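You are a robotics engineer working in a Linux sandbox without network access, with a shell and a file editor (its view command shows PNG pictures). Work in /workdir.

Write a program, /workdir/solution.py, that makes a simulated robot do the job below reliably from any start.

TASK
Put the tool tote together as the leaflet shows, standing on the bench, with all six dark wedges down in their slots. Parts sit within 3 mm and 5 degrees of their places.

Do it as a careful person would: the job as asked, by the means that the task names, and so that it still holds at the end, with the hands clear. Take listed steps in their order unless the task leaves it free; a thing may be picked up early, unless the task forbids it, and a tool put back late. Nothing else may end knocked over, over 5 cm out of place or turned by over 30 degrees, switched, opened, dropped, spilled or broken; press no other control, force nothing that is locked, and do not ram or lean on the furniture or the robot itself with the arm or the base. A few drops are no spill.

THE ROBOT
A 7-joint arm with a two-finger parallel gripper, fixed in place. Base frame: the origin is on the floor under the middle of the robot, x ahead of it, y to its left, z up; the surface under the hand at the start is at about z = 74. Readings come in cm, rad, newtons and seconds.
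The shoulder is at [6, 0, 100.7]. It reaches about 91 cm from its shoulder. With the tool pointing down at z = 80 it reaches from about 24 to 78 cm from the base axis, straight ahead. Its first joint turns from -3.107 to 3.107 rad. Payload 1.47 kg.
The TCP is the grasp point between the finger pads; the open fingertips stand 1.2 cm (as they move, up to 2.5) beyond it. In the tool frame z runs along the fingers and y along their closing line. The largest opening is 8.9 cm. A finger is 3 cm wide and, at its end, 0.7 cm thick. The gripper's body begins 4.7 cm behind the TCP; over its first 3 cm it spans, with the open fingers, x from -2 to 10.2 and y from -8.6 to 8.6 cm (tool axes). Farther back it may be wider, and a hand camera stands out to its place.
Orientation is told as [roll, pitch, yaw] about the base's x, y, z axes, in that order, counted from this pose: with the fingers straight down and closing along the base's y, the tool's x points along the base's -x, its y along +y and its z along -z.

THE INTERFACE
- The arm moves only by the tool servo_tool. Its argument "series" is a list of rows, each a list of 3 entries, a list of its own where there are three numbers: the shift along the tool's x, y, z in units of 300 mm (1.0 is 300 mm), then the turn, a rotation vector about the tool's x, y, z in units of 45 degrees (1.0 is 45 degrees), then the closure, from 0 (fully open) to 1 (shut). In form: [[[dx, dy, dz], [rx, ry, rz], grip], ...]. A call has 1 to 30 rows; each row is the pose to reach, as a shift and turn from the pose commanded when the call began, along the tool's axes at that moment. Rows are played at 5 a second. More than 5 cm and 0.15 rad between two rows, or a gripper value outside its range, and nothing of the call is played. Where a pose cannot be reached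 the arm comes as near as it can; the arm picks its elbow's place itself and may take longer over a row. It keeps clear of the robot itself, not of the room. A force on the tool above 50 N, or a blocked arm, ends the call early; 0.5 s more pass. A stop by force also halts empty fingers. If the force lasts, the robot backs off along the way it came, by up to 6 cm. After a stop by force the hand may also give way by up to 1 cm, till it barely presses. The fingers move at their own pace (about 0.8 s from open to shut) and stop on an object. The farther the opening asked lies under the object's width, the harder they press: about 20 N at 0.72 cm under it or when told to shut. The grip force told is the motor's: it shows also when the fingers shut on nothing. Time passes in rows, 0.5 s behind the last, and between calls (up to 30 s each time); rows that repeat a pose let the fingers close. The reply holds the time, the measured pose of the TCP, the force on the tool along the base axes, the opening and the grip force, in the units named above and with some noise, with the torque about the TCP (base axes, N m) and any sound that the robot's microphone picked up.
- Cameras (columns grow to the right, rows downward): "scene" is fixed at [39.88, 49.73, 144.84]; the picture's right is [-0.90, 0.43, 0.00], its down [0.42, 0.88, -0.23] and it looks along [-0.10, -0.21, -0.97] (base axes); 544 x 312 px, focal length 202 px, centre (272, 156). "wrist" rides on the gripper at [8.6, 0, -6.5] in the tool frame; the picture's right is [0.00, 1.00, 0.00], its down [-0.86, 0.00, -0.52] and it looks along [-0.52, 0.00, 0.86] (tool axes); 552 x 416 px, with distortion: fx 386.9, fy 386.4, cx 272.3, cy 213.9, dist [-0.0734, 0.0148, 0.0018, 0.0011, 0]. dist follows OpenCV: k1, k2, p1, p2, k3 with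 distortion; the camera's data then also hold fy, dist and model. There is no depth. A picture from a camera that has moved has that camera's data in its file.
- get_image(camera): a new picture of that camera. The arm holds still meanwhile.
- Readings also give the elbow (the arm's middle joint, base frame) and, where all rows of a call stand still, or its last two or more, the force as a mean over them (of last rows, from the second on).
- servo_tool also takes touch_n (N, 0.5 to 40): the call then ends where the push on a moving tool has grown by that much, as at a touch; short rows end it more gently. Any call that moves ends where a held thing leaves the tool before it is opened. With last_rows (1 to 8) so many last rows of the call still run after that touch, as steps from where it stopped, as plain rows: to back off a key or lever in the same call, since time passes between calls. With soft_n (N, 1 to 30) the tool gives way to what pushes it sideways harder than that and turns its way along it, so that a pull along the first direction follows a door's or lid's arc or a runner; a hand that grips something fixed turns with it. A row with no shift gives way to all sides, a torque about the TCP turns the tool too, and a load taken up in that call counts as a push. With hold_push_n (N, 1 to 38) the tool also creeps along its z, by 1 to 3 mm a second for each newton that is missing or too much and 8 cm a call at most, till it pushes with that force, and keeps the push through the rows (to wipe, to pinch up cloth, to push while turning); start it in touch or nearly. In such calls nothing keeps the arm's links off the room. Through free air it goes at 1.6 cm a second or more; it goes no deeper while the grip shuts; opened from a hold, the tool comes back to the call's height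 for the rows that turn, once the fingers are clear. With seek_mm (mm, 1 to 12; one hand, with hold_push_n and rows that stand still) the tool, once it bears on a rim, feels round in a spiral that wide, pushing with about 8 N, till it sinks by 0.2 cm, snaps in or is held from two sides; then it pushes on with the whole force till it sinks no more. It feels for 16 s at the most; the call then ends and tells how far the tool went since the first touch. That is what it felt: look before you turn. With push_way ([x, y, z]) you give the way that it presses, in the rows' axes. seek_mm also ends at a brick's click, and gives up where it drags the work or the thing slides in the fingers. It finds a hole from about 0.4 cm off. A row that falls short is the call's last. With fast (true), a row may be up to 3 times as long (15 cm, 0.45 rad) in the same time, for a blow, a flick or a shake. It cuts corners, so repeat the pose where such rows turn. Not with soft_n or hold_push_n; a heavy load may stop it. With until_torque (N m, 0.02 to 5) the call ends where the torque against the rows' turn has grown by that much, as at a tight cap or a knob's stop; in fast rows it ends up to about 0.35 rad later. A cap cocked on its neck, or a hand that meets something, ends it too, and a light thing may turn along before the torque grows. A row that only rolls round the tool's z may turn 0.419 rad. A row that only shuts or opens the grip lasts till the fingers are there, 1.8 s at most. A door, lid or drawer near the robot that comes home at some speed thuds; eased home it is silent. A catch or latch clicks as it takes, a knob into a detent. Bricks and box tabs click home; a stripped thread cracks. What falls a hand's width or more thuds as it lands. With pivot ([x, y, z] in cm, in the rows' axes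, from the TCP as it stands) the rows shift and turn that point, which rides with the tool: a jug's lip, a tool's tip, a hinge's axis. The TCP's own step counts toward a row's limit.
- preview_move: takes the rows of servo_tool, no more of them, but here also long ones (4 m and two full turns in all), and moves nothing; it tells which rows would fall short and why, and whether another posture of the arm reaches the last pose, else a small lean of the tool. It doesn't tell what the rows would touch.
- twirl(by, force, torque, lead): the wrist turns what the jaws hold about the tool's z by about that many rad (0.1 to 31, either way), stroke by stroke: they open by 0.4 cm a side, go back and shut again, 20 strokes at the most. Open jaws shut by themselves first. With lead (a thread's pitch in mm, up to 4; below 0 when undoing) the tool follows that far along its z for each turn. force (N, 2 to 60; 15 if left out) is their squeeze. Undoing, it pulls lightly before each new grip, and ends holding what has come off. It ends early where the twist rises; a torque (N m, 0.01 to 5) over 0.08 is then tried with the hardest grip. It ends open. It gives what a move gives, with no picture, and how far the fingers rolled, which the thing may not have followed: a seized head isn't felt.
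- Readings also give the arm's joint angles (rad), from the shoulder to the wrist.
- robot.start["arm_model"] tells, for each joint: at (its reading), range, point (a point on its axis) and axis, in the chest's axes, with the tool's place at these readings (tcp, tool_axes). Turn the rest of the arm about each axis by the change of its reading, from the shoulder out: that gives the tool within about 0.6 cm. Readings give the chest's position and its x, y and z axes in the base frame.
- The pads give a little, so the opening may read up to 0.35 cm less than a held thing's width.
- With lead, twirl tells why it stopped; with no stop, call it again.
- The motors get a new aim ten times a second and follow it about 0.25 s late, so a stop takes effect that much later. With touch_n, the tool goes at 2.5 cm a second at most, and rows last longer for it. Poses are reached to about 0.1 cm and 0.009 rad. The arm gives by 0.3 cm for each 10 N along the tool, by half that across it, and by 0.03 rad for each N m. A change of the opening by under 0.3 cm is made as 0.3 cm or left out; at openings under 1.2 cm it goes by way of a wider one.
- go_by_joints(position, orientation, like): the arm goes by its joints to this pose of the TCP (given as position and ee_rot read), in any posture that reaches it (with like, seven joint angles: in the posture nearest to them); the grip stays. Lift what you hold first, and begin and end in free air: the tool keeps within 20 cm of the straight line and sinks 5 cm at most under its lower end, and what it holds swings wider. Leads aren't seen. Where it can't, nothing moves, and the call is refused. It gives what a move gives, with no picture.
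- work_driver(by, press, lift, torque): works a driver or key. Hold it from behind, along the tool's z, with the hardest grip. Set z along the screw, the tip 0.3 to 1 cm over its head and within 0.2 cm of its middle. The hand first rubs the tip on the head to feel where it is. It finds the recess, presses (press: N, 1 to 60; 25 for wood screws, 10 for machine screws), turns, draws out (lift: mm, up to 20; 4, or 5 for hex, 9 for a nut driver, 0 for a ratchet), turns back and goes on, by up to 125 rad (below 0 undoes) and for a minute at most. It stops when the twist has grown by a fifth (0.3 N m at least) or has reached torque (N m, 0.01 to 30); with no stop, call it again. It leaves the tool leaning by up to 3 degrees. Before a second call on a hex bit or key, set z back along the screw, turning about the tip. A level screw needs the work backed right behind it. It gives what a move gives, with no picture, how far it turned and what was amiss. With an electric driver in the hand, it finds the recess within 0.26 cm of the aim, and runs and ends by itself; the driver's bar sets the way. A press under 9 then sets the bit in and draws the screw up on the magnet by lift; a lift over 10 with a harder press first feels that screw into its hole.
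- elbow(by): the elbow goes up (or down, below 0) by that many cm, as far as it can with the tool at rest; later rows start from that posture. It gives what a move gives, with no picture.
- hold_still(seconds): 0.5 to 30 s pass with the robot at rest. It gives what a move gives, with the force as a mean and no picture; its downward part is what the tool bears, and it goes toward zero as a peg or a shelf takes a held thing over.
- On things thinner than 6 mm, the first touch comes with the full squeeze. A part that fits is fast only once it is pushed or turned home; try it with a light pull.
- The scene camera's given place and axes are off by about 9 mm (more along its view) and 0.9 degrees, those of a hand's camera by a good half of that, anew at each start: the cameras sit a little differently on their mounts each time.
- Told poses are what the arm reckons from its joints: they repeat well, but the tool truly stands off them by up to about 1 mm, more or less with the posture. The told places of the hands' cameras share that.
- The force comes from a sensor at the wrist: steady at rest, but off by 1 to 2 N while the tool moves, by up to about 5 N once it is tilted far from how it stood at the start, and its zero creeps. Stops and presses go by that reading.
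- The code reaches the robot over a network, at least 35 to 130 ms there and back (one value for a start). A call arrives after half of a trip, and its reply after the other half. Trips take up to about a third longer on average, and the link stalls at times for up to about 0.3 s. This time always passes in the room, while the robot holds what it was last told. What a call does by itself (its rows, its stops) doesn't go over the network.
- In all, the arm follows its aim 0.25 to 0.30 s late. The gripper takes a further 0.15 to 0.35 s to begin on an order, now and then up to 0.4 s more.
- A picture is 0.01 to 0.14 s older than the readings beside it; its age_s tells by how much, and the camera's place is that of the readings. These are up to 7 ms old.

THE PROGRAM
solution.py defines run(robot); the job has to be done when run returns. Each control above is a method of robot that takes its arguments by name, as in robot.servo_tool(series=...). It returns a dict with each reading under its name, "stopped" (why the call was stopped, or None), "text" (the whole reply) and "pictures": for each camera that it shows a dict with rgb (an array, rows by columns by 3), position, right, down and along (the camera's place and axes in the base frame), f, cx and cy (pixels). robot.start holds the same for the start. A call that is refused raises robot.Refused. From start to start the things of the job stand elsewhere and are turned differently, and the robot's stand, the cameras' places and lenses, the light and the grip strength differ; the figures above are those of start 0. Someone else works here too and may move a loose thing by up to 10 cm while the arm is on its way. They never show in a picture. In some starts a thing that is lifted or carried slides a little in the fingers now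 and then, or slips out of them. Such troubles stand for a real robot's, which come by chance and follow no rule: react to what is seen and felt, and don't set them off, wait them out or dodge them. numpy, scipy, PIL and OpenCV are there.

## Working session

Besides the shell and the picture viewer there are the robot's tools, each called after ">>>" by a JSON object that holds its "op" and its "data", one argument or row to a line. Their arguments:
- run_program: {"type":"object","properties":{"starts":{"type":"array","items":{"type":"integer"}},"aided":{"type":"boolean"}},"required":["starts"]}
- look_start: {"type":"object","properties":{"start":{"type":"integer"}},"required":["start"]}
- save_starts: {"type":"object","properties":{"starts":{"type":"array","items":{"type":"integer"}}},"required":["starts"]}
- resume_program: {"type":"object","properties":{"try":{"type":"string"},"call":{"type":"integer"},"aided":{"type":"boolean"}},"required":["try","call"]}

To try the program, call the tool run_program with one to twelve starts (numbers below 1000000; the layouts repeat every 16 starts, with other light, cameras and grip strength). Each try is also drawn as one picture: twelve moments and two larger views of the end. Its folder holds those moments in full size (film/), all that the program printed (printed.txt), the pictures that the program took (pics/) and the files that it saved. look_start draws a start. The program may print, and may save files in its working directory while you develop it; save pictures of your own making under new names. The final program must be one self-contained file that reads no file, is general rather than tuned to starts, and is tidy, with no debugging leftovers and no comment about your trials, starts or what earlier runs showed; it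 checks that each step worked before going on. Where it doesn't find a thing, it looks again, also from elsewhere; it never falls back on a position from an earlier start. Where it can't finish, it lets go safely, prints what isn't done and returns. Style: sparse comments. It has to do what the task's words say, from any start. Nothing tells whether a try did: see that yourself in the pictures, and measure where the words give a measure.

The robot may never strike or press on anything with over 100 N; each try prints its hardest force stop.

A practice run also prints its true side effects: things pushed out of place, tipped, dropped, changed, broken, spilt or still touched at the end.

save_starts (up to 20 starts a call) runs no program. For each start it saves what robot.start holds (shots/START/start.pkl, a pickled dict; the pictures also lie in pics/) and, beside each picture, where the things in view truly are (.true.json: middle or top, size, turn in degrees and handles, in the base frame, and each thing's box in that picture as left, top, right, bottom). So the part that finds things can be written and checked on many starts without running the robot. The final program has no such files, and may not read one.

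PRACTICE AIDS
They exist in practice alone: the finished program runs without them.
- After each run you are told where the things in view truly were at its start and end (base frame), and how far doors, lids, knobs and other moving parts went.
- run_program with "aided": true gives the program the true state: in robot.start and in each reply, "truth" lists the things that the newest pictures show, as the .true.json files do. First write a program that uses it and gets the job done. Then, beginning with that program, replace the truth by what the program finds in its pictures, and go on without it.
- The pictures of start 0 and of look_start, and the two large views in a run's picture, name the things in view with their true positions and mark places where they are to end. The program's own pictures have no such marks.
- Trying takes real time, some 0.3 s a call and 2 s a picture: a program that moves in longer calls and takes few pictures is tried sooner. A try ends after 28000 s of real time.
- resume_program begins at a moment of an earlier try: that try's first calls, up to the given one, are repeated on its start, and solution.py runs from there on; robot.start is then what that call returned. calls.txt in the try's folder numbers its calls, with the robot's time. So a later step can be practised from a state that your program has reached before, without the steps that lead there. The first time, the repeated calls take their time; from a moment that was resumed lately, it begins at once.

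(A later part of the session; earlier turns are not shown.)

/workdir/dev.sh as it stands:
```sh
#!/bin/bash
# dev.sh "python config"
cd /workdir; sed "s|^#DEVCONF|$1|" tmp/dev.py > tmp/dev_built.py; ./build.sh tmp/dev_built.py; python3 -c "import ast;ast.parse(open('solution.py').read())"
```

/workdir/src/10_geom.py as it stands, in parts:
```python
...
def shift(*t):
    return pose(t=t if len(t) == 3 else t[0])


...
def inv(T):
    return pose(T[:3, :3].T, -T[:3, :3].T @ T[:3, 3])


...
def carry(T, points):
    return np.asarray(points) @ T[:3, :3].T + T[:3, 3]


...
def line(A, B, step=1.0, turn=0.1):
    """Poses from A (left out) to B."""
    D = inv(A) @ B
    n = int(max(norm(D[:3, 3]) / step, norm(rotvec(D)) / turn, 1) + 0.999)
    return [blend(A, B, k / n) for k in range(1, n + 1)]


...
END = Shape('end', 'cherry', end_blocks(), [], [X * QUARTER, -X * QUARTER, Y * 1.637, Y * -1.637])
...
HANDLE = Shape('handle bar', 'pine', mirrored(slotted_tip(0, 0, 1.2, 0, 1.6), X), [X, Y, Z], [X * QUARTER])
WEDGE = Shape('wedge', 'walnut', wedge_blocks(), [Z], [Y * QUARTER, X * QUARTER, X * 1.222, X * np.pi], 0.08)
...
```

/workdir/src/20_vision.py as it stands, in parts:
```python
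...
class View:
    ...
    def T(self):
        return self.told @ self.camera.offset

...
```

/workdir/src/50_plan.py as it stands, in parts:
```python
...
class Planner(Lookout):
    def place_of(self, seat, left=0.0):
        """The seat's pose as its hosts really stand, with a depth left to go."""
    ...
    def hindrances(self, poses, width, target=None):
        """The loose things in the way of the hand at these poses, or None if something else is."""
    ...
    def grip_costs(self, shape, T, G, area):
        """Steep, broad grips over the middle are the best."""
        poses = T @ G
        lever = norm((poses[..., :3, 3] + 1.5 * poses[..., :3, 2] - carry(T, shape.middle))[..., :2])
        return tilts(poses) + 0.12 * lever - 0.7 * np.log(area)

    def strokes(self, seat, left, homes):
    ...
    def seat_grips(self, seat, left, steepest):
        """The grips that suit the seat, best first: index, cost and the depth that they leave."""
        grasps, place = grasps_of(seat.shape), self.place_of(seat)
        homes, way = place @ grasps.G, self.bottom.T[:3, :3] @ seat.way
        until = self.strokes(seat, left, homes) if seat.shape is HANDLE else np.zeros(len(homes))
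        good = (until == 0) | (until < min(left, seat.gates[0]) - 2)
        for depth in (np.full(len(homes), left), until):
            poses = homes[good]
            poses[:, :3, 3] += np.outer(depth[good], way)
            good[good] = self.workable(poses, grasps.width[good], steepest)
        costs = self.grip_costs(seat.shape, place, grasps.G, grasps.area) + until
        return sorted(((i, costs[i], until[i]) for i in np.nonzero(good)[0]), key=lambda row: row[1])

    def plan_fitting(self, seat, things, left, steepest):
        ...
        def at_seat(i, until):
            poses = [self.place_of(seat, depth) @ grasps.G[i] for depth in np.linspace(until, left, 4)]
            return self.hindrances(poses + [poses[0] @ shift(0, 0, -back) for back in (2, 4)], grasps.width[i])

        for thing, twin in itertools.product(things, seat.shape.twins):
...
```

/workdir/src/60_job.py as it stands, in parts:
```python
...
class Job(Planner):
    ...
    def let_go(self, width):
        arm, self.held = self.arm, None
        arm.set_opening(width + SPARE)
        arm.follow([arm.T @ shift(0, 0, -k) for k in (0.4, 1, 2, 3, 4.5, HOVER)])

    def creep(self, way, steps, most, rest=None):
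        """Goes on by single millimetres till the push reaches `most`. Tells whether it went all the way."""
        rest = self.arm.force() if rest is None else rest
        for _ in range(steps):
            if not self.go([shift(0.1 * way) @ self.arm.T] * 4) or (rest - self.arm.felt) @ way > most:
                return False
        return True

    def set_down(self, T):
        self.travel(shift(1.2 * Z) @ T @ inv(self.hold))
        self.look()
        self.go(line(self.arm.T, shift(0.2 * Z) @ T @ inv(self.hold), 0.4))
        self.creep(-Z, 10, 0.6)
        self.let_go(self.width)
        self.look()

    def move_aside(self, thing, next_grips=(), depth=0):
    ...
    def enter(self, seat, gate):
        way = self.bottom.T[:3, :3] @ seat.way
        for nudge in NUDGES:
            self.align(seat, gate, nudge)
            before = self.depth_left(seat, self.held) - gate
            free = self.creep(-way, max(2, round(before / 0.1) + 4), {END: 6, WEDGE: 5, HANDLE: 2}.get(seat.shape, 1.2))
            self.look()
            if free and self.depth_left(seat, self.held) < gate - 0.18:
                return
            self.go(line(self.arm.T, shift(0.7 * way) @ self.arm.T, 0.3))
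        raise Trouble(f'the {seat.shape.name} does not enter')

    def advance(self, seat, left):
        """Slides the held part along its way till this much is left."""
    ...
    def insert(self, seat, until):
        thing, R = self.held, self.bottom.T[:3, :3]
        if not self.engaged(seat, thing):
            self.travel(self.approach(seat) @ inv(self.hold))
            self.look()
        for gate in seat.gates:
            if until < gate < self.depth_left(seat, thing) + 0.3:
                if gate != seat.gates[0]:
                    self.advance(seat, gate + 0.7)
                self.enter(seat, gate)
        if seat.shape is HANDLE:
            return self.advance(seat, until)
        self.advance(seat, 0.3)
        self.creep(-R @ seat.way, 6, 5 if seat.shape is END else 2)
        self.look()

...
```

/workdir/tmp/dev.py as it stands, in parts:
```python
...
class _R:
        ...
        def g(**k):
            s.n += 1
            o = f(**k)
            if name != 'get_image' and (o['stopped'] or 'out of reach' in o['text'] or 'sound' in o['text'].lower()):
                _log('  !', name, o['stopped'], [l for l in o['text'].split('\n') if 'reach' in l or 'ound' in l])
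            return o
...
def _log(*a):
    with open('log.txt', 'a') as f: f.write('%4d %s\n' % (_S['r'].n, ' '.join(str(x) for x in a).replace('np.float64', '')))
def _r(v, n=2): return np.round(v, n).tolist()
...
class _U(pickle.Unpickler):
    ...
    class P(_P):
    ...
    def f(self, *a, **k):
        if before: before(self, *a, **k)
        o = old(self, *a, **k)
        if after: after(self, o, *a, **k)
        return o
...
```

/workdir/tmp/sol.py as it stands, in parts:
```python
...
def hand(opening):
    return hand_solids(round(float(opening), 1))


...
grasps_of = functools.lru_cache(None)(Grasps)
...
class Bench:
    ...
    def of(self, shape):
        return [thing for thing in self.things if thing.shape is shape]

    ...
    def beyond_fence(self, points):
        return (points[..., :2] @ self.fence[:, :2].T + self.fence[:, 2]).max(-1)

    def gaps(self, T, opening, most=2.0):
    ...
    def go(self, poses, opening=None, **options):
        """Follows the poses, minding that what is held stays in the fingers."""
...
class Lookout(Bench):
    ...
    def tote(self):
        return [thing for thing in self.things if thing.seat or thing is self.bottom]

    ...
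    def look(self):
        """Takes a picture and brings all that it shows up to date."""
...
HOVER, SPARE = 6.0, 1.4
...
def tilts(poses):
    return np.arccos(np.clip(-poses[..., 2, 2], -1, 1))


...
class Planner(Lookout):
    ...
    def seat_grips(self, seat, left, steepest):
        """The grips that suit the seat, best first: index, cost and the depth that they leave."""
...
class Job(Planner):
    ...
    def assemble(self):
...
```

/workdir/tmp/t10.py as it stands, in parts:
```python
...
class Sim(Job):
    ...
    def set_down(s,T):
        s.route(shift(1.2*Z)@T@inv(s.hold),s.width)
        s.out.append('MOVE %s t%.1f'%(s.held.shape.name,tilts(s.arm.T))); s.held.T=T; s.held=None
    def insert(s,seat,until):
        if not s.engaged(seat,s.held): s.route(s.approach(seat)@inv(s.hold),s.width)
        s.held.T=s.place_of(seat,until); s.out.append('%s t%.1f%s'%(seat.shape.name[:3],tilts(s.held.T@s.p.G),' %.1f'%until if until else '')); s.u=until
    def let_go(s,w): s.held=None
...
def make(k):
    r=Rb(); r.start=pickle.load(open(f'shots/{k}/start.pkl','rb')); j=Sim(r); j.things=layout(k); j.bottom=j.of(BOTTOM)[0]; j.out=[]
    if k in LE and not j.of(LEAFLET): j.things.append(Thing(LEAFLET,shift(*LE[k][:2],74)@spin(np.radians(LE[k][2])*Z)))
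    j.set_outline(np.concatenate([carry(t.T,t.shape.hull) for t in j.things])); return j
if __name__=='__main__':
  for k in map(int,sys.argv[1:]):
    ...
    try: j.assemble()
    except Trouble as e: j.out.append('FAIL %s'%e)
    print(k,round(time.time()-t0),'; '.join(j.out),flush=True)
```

View /workdir/tmp/v.png

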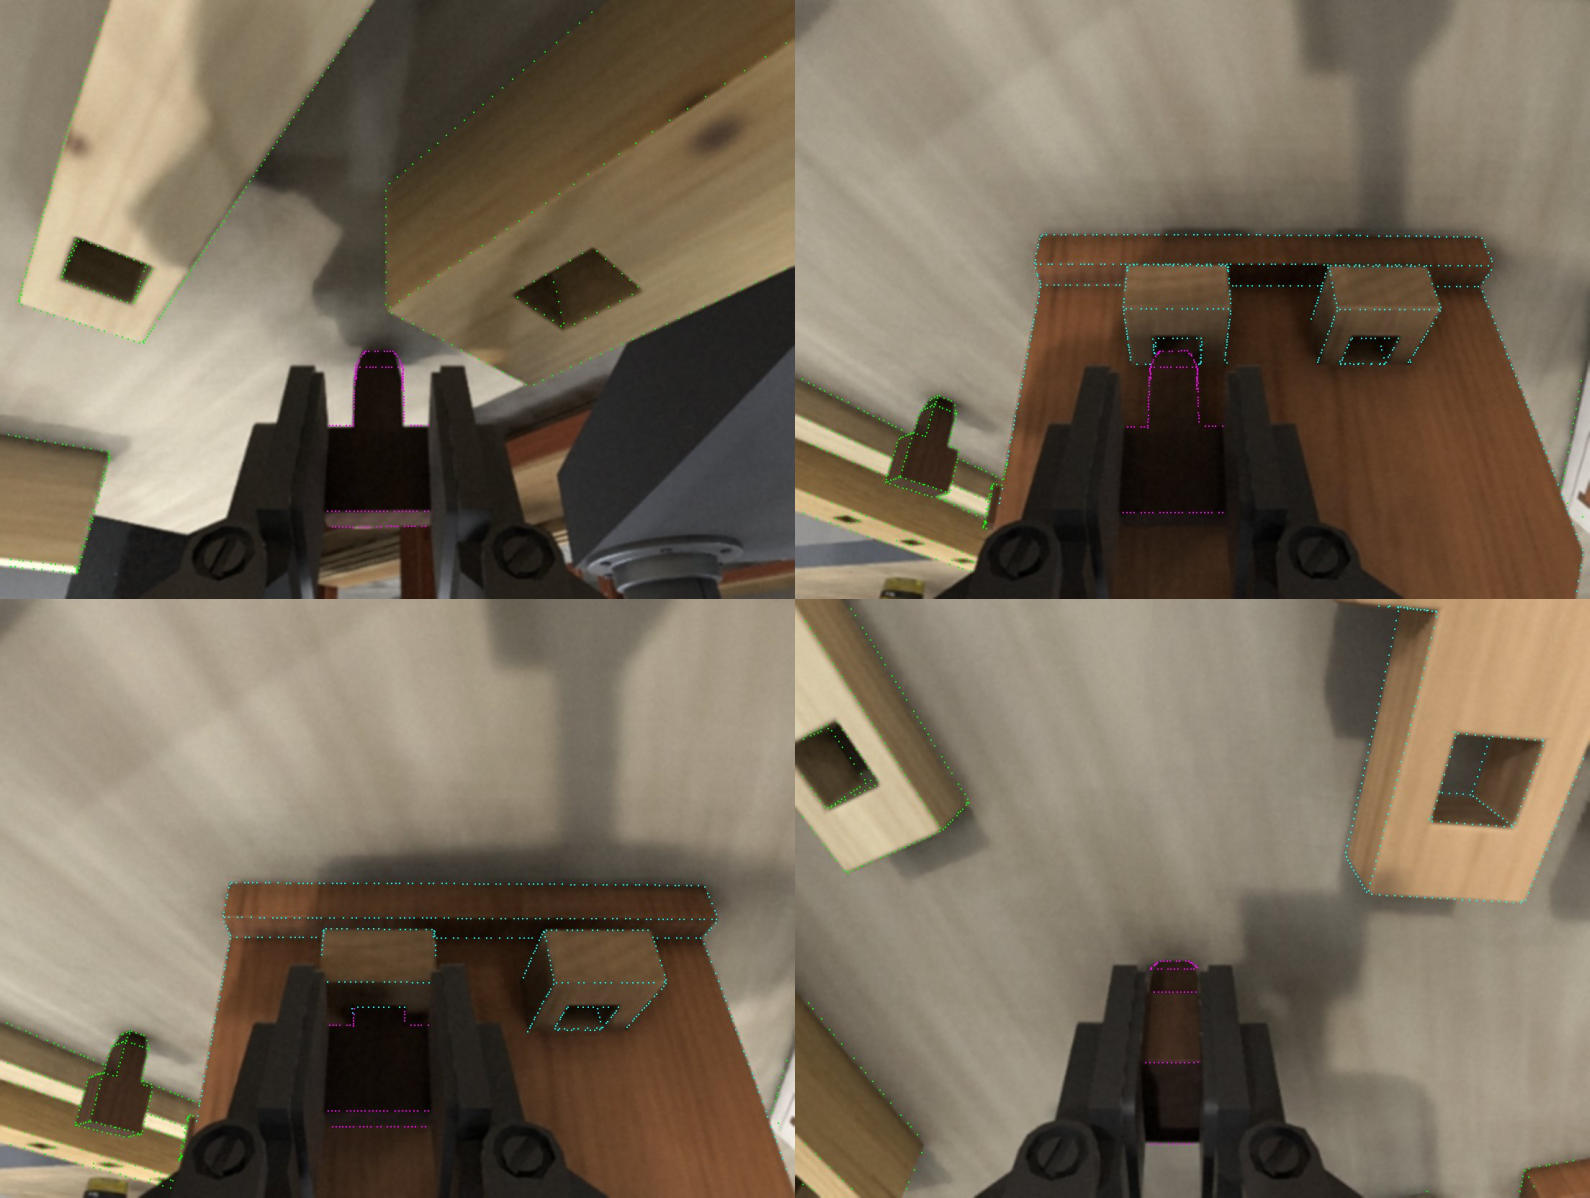

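```bash
cd /workdir; python3 - <<'E'
def sub(f,a,b):
    s=open(f).read(); assert a in s,(f,a); open(f,'w').write(s.replace(a,b,1))
sub('src/50_plan.py',"""            return self.hindrances(poses + [poses[0] @ shift(0, 0, -back) for back in (2, 4)], grasps.width[i])
""","""            if all(gap > 0.2 for thing, gap in self.gaps(poses[0], grasps.width[i], 0.3) if thing in self.tote()):
                return self.hindrances(poses + [poses[0] @ shift(0, 0, -back) for back in (2, 4)], grasps.width[i])
""")
sub('src/50_plan.py',"""        return (inv(self.place_of(seat)) @ np.r_[thing.middle, 1])[:3] @ (seat.way @ seat.T[:3, :3]) \\
            - seat.shape.middle @ (seat.way @ seat.T[:3, :3])
""","""        mark = seat.leads.mean(0) if seat.shape is END else seat.shape.middle
        return (carry(inv(self.place_of(seat)) @ thing.T, mark) - mark) @ (seat.way @ seat.T[:3, :3])
""")
sub('src/60_job.py',"""            free = self.creep(-way, max(2, round(before / 0.1) + 4), {END: 6, WEDGE: 5, HANDLE: 2}.get(seat.shape, 1.2))
""","""            steps = max(2, round(before / 0.1) + (8 if seat.shape is END else 4))
            free = self.creep(-way, steps, {END: 6, WEDGE: 5, HANDLE: 2}.get(seat.shape, 1.2))
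""")
E
./dev.sh "RESUME='/workdir/runs/018_start4/S0194.pkl'"; python3 tmp/t10.py 4 12
```

```text
4 365 end t0.0; MOVE wedge t0.0; end t0.0; MOVE wedge t0.0; MOVE wedge t0.0; MOVE wedge t0.0; MOVE wedge t0.0; MOVE wedge t0.0; MOVE wedge t0.0; MOVE wedge t0.0; MOVE wedge t0.0; MOVE wedge t0.0; MOVE wedge t0.0; MOVE wedge t0.0; MOVE wedge t0.0; MOVE wedge t0.0; MOVE wedge t0.0; MOVE wedge t0.0; MOVE wedge t0.0; MOVE wedge t0.0; MOVE wedge t0.0; MOVE wedge t0.0; MOVE wedge t0.0; MOVE wedge t0.0; MOVE wedge t0.0; MOVE wedge t0.0; MOVE wedge t0.0; MOVE wedge t0.0; MOVE wedge t0.0; MOVE wedge t0.0; MOVE wedge t0.0; MOVE wedge t0.0; MOVE wedge t0.0; MOVE wedge t0.0; MOVE wedge t0.0; MOVE wedge t0.0; MOVE wedge t0.0; MOVE wedge t0.0; MOVE wedge t0.0; MOVE wedge t0.0; MOVE wedge t0.0; MOVE wedge t0.0; MOVE wedge t0.0; MOVE wedge t0.0; MOVE wedge t0.0; MOVE wedge t0.0; MOVE wedge t0.0; MOVE wedge t0.0; MOVE wedge t0.0; MOVE wedge t0.0; MOVE wedge t0.0; MOVE wedge t0.0; MOVE wedge t0.0; MOVE wedge t0.0; MOVE wedge t0.0; MOVE wedge t0.0; MOVE wedge t0.0; MOVE wedge t0.0; MOVE wedge t0.0; MOVE wedge t0.0; MOVE wedge t0.0; MOVE wedge t0.0; MOVE wedge t0.0; MOVE wedge t0.0; MOVE wedge t0.0; MOVE wedge t0.0; MOVE wedge t0.0; MOVE wedge t0.0; MOVE wedge t0.0; MOVE wedge t0.0
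Still running in the background as job /tmp/bash_jobs.1000/ee834ace92d9 (pid 3943).
```

>>> {"op": "resume_program", "data": {
  "try": "018_start4",
  "call": 194
}}

```text
start 4: the program ran to its end; ended at 715 s after 181 calls; force stops 0; side effects: none; picture: runs/019_start4/film.png
truly, at the start (base frame, cm): tote bottom middle [43.8, 39.4, 76.0], turned -65.0 degrees; tote end middle [30.3, 53.0, 82.2], turned -47.0 degrees; tote end middle [67.0, 20.7, 82.2], turned 131.0 degrees; grooved side middle [25.3, 57.3, 76.7], turned 58.0 degrees; grooved side middle [74.0, 17.6, 76.7], turned 43.0 degrees; tote divider middle [9.0, 47.8, 76.0], turned 63.0 degrees; tote divider middle [55.0, 10.8, 76.0], turned -137.0 degrees; handle bar middle [28.1, 29.2, 74.8], turned 141.0 degrees; tusk wedge middle [13.1, 32.5, 76.1], turned 177.0 degrees; tusk wedge middle [17.6, 44.2, 76.1], turned 76.0 degrees; tusk wedge middle [30.7, 34.4, 76.1], turned 61.0 degrees; tusk wedge middle [35.6, 29.7, 76.1], turned 93.0 degrees; tusk wedge middle [45.8, 19.4, 76.1], turned -152.0 degrees; tusk wedge middle [47.8, 0.9, 76.1], turned -156.0 degrees; key stand middle [29.1, 19.2, 75.4], turned -45.0 degrees
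truly, at the end (base frame, cm): tote bottom middle [43.8, 39.3, 76.0], turned -65.0 degrees; tote end middle [39.3, 48.9, 82.2], turned -65.0 degrees; tote end middle [48.4, 29.5, 82.2], turned 115.0 degrees; grooved side middle [25.3, 57.3, 76.7], turned 58.0 degrees; grooved side middle [74.0, 17.6, 76.7], turned 43.0 degrees; tote divider middle [9.0, 47.8, 76.0], turned 63.0 degrees; tote divider middle [55.0, 10.8, 76.0], turned -137.0 degrees; handle bar middle [28.1, 29.2, 74.8], turned 141.0 degrees; tusk wedge middle [13.1, 32.5, 76.1], turned 177.0 degrees; tusk wedge middle [17.6, 44.2, 76.1], turned 76.0 degrees; tusk wedge middle [30.7, 34.4, 76.1], turned 61.0 degrees; tusk wedge middle [35.6, 29.7, 76.1], turned 93.0 degrees; tusk wedge middle [52.9, 18.0, 74.6], turned -34.0 degrees; tusk wedge middle [47.8, 0.9, 76.1], turned -156.0 degrees; key stand middle [29.1, 19.2, 75.4], turned -45.0 degrees; leaflet middle [61.1, 57.5, 87.3], turned -38.0 degrees
Trouble: the wedge cannot be moved.
Trouble: the wedge cannot be moved.
Trouble: the wedge cannot be moved.
Trouble: the wedge cannot be moved.
~~~~~~~^^^^^^^
  File "solution.py", line 1572, in f
    o = old(self, *a, **k)
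  File "solution.py", line 1482, in do_next
    self.move_aside(loose[0], [row[0] for row in grips[:4]])
    ~~~~~~~~~~~~~~~^^^^^^^^^^^^^^^^^^^^^^^^^^^^^^^^^^^^^^^^^
  File "solution.py", line 1335, in move_aside
    raise Trouble(f'the {thing.shape.name} cannot be moved')
<run_path>.Trouble: the wedge cannot be moved

seated 2 cpu 97
```

```bash
cd /workdir; grep -v look runs/019_start4/log.txt | cut -c1-200 | head -60; cat > tmp/t20.py <<'E'
from t10 import *
j=make(4)
for s,t in zip(j.steps[0],j.of(END)): t.T=j.place_of(s); s.thing=t; t.seat=s
j.things=j.tote(); g=grasps_of(WEDGE); seat=j.steps[1][0]; P=j.place_of(seat)
rows=[]
for i in np.nonzero(tilts(P@g.G)<.7)[0]:
    T=P@g.G[i]
    gs=[min(x for _,x in j.gaps(T,o,1)) for o in (g.width[i],g.width[i]+SPARE)]
    if min(gs)>-0.05: rows.append((round(float(tilts(T)),2),g.width[i],g.G[i][:3,3].round(2).tolist(),round(g.G[i][0,0],1),round(g.area[i],2),np.round(gs,2).tolist()))
for r in sorted(rows): print(r)
E
python3 tmp/t20.py | sed 's/np.float64//g'
```

```text
 194 == next wedge done 2 clock 368.2 cpu 1
 194 take wedge [46.4, 14.7, 75.8] G [0.0, 0.0, 4.35] tilt 0.0 w 1.2 goal [46.6, 14.6, 73.8]
 200   opening 1.2
 208   creep False steps 4 of 10 F [0.1, -0.0, 0.0, 0.1, 2.6] [0.0, 0.0, 0.0, -0.1, 2.7]
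 211 == next wedge done 2 clock 402.4 cpu 9
 211 take wedge [46.5, 14.7, 75.7] G [0.0, 0.0, 4.35] tilt 0.0 w 1.2 goal [46.6, 14.6, 73.8]
 216   opening 1.2
 224   creep False steps 4 of 10 F [0.0, -0.1, -0.0, 0.1, 0.8] [-0.1, -0.1, 0.0, 0.1, 0.8]
 227 == next wedge done 2 clock 427.9 cpu 16
 227 take wedge [46.5, 14.7, 75.7] G [0.0, 0.0, 4.35] tilt 0.0 w 1.2 goal [46.6, 14.6, 73.8]
 232   opening 1.2
 241   creep False steps 5 of 10 F [0.1, 0.0, 0.0, 0.1, 0.1, 2.5] [0.1, 0.1, 0.1, 0.1, 0.2, 2.7]
 244 == next wedge done 2 clock 455.6 cpu 23
 244 take wedge [46.5, 14.6, 75.6] G [0.0, 0.0, 4.35] tilt 0.0 w 1.2 goal [46.6, 14.6, 73.8]
 249   opening 1.2
 257   creep False steps 4 of 10 F [0.0, 0.0, -0.0, 0.1, 1.2] [0.0, 0.0, 0.0, 0.1, 1.3]
 260 == next wedge done 2 clock 482.0 cpu 30
 260 take wedge [46.5, 14.8, 75.7] G [0.0, 0.0, 4.35] tilt 0.0 w 1.2 goal [46.6, 14.6, 73.8]
 265   opening 1.2
 273   creep False steps 4 of 10 F [0.0, 0.2, 0.2, 0.1, 1.2] [-0.1, 0.2, 0.2, 0.2, 1.3]
 276 == next wedge done 2 clock 507.7 cpu 37
 276 take wedge [46.5, 14.7, 75.7] G [0.0, 0.0, 4.35] tilt 0.0 w 1.2 goal [46.6, 14.6, 73.8]
 281   opening 1.2
 290   creep False steps 5 of 10 F [0.2, 0.2, 0.1, 0.1, 0.5, 2.8] [0.2, 0.3, 0.2, 0.1, 0.5, 2.8]
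 293 == next wedge done 2 clock 535.3 cpu 44
 293 take wedge [46.4, 14.7, 75.6] G [0.0, 0.0, 4.35] tilt 0.0 w 1.2 goal [46.6, 14.6, 73.8]
 298   opening 1.2
 306   creep False steps 4 of 10 F [0.2, 0.1, 0.1, 0.1, 2.1] [0.1, 0.0, 0.1, 0.1, 2.3]
 309 == next wedge done 2 clock 560.9 cpu 50
 309 take wedge [46.4, 14.8, 75.7] G [0.0, 0.0, 4.35] tilt 0.0 w 1.2 goal [46.6, 14.6, 73.8]
 314   opening 1.2
 323   creep False steps 5 of 10 F [0.1, 0.1, 0.1, 0.1, 0.3, 2.7] [0.1, 0.1, 0.2, 0.1, 0.2, 2.6]
 326 == next wedge done 2 clock 587.8 cpu 57
 326 take wedge [46.4, 14.7, 75.6] G [0.0, 0.0, 4.35] tilt 0.0 w 1.2 goal [46.6, 14.6, 73.8]
 331   opening 1.2
 341   creep False steps 6 of 10 F [0.1, 0.1, 0.1, 0.2, 0.1, -0.1, 1.6] [0.1, 0.0, 0.1, 0.1, 0.0, -0.1, 1.7]
 344 == next wedge done 2 clock 616.9 cpu 64
 344 find wedge [46.6, 14.6, 75.5]
 350   found [45.5, 16.4, 74.9] up [-0.0, 0.94, 0.34]
 350 take wedge [45.5, 16.4, 74.9] G [0.0, 2.44, 4.37] tilt 0.48 w 1.2 goal [45.1, 14.6, 73.8]
 357   opening 1.2
 362   ! servo_tool None ['out of reach, approached as far as the arm can: row 2 (row 2: the arm is stretched; short by 0.4 cm and 0.017 rad)']
 365   creep False steps 1 of 10 F [28.0, 31.0] [28.0, 31.3]
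 367   ! servo_tool None ['out of reach, approached as far as the arm can: row 1 (row 1: the arm is stretched; short by 0.3 cm and 0.0 rad)']
 368 == next wedge done 2 clock 691.4 cpu 72
 368 find wedge [46.4, 15.2, 77.7]
 375   found [52.9, 17.9, 74.4] up [-1.0, 0.0, 0.0]
 375 TROUBLE the wedge cannot be moved
 375 == next wedge done 2 clock 714.4 cpu 79
 375 TROUBLE the wedge cannot be moved
 375 == next wedge done 2 clock 714.4 cpu 85
 375 TROUBLE the wedge cannot be moved
 375 == next wedge done 2 clock 714.4 cpu 91
 375 TROUBLE the wedge cannot be moved
 375 Traceback (most recent call last):
  File "solution.py", line 1614, in run
    r.n = int(RESUME[-8:-4]); j = _S['job'] = _load(RESUME); j.assemble()
                                                             ~~~~~~~~~~^^
  File "solution.py", line 1498, in assemble
    self.do_next(seats)
(0.26, (2.4), [1.45, 0.0, 5.14], (1.0), (1.0), [-0.01, -0.01])
(0.26, (2.4), [1.66, 0.0, 4.77], (1.0), (1.0), [0.05, 0.21])
(0.39, (2.4), [1.53, 0.0, 5.33], (0.9), (0.81), [-0.04, -0.02])
(0.39, (2.4), [1.69, 0.0, 4.93], (0.9), (0.97), [0.07, 0.13])
```

```bash
cd /workdir; python3 - <<'E'
def sub(f,a,b):
    s=open(f).read(); assert a in s,(f,a); open(f,'w').write(s.replace(a,b,1))
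sub('src/50_plan.py',"""        good = (until == 0) | (until < min(left, seat.gates[0]) - 2)
""","""        good = (until == 0) | (until < min(left, seat.gates[0]) - 2)
        if seat.shape is WEDGE:  # it drops the last bit, where the fingers cannot follow
            until += 0.7
""")
sub('src/50_plan.py',"""        return tilts(poses) + 0.12 * lever - 0.7 * np.log(area)
""","""        hard_to_see = 0.9 * np.abs(G[:, 0, 1]) if shape is WEDGE else 0
        return tilts(poses) + 0.12 * lever - 0.7 * np.log(area) + hard_to_see
""")
sub('src/60_job.py',"""        self.go(line(self.arm.T, shift(0.2 * Z) @ T @ inv(self.hold), 0.4))
        self.creep(-Z, 10, 0.6)
        self.let_go(self.width)
        self.look()
""","""        self.go(line(self.arm.T, shift(0.7 * Z) @ T @ inv(self.hold), 0.2), touch_n=4)
        self.creep(-Z, 18, 0.6)
        thing = self.held
        self.let_go(self.width)
        thing.T = T
        self.look()
""")
sub('src/60_job.py',"""        self.advance(seat, 0.3)
        self.creep(-R @ seat.way, 6, 5 if seat.shape is END else 2)
""","""        self.advance(seat, until + 0.3)
        self.creep(-R @ seat.way, 6 + round(until / 0.1), 5 if seat.shape is END else 2)
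""")
sub('tmp/t10.py',"s.out.append('MOVE %s t%.1f'%(s.held.shape.name,tilts(s.arm.T))); s.held.T=T; s.held=None","s.out.append('MOVE %s t%.1f'%(s.held.shape.name,tilts(s.arm.T))); s.held.T=T; s.held=None\n        if sum('MOVE' in o for o in s.out[-5:])==5: raise KeyError('loop')")
sub('tmp/t10.py',"s.held.T=s.place_of(seat,until);","until=0 if seat.shape is WEDGE else until\n        s.held.T=s.place_of(seat,until);")
sub('tmp/t10.py',"except Trouble as e:","except (Trouble,KeyError) as e:")
sub('tmp/t20.py',"T=P@g.G[i]","T=shift(0,0,.7)@P@g.G[i]")
E
./dev.sh "RESUME='/workdir/runs/018_start4/S0194.pkl'"; python3 tmp/t20.py | sed 's/np.float64//g'; (timeout 280 python3 tmp/t10.py 4 2 > tmp/a.txt 2>&1 &  timeout 280 python3 tmp/t10.py 8 11 > tmp/b.txt 2>&1; wait); cat tmp/a.txt tmp/b.txt
```

```text
(0.26, (2.4), [1.37, 0.0, 4.85], (1.0), (1.36), [-0.04, -0.04])
(0.26, (2.4), [1.45, 0.0, 5.14], (1.0), (1.0), [0.05, 0.05])
(0.26, (2.4), [1.56, 0.0, 4.39], (1.0), (1.43), [0.08, 0.08])
(0.26, (2.4), [1.66, 0.0, 4.77], (1.0), (1.0), [0.25, 0.26])
(0.39, (2.4), [1.53, 0.0, 5.33], (0.9), (0.81), [-0.01, -0.01])
(0.39, (2.4), [1.58, 0.0, 4.66], (0.9), (1.36), [-0.01, 0.01])
(0.39, (2.4), [1.69, 0.0, 4.93], (0.9), (0.97), [0.08, 0.13])
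(0.39, (2.4), [1.7, 0.0, 4.17], (0.9), (1.39), [0.02, 0.11])
(0.39, (2.4), [1.85, 0.0, 4.54], (0.9), (0.97), [0.25, 0.29])
(0.52, (2.4), [1.75, 0.0, 4.44], (0.9), (1.33), [-0.05, 0.01])
(0.52, (2.4), [1.9, 0.0, 4.7], (0.9), (0.91), [0.08, 0.16])
(0.52, (2.4), [2.01, 0.0, 4.29], (0.9), (0.94), [0.09, 0.24])
(0.65, (2.4), [2.08, 0.0, 4.44], (0.8), (0.91), [0.13, 0.2])
4 11 end t0.0; MOVE wedge t0.0; end t0.0; wed t0.3; wed t0.3; wed t0.3; wed t0.3; sid t0.0; sid t0.0; div t0.0; div t0.0; han t0.0 20.8; han t0.0 4.6; han t0.0; wed t0.0; wed t0.0
2 10 end t0.0; MOVE wedge t0.0; MOVE wedge t0.0; MOVE handle bar t0.0; end t0.0; wed t0.3; wed t0.3; wed t0.3; MOVE wedge t0.0; MOVE wedge t0.0; MOVE wedge t0.0; MOVE wedge t0.0; MOVE wedge t0.0; FAIL 'loop'
8 14 end t0.3; MOVE handle bar t0.0; end t0.3; wed t0.3; wed t0.3; wed t0.3; MOVE wedge t0.0; MOVE wedge t0.0; MOVE wedge t0.0; MOVE wedge t0.0; MOVE wedge t0.0; FAIL 'loop'
Trouble: the handle bar cannot be moved.
Trouble: the handle bar cannot be moved.
Trouble: the handle bar cannot be moved.
Trouble: the handle bar cannot be moved.
11 8 end t0.0; end t0.0; wed t0.3; wed t0.3; wed t0.3; wed t0.3; sid t0.0; sid t0.0; div t0.0; MOVE divider t0.3; div t0.0; FAIL the handle bar cannot be moved
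```

```bash
cd /workdir; cat > tmp/t21.py <<'E'
from t10 import *
def top(j,name):
    im=np.full((900,1000,3),255,np.uint8); f=lambda p:np.c_[500-(p[:,1]-15)*7,850-(p[:,0]+5)*7].astype(np.int32)
    cv2.polylines(im,[f(j.outline)],True,(200,200,200)); 
    for t in j.things:
        for b in t.shape.blocks: cv2.polylines(im,[cv2.convexHull(f(carry(t.T,b)))],True,(0,0,200) if t in j.tote() else (0,0,0))
    c=f(j.arm.shoulder[None])[0]
    for r in (20,40,60,70): cv2.circle(im,(int(c[0]),int(c[1])),r*7,(0,200,0))
    cv2.putText(im,name,(10,30),0,1,(0,0,0)); return im
if __name__=='__main__':
  ims=[]
  for k in map(int,sys.argv[1:]):
    j=make(k)
    try: j.assemble()
    except (Trouble,KeyError): pass
    seat=next(s for st in j.steps for s in st if not s.thing); g=grasps_of(seat.shape)
    rows=j.seat_grips(seat,seat.start,.7 if seat.shape is WEDGE else .05); print(k,seat.shape.name,j.place_of(seat)[:3,3].round(1),len(rows),seat.way)
    for i,c,u in rows[:400]:
        T=j.place_of(seat,u)@g.G[i]; gs={t.shape.name:round(float(x),2) for t,x in list(j.gaps(T,g.width[i]+SPARE,1))+list(j.gaps(T@shift(0,0,-4),g.width[i]+SPARE,1)) if x<.5}
        if min(x for t,x in j.gaps(T,g.width[i],1) if t in j.tote())>.2: print('  ',g.G[i][:3,3].round(1),round(float(tilts(T)),2),round(u,1),gs,round(float(j.beyond_fence(carry(T,hand(3.8)[1].hull)).max()),1))
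    ims.append(cv2.resize(top(j,str(k)),None,fx=.66,fy=.66,interpolation=cv2.INTER_AREA))
  cv2.imwrite('tmp/v.png',np.hstack(ims))
E
python3 tmp/t21.py 2 8 11 2>&1 | cut -c1-150 | head -40
```

```text
2 wedge [40.  60.3 75.8] 727 [0. 0. 1.]
8 wedge [50.  53.4 75.8] 784 [0. 0. 1.]
Trouble: the handle bar cannot be moved.
Trouble: the handle bar cannot be moved.
Trouble: the handle bar cannot be moved.
Trouble: the handle bar cannot be moved.
11 handle bar [41.5 33.1 87.4] 5 [1. 0. 0.]
   [-7.5  0.   1.8] 0.0 20.8 {'end': 0.49} -14.2
   [-7.5  0.   2.2] 0.0 20.8 {'end': 0.4} -14.2
   [-7.5  0.   2.6] 0.0 20.8 {'end': 0.4} -14.2
   [-7.5  0.   2.9] 0.0 20.8 {'end': 0.4} -14.2
   [-7.5  0.   3. ] 0.0 20.8 {'end': 0.4} -14.2
```

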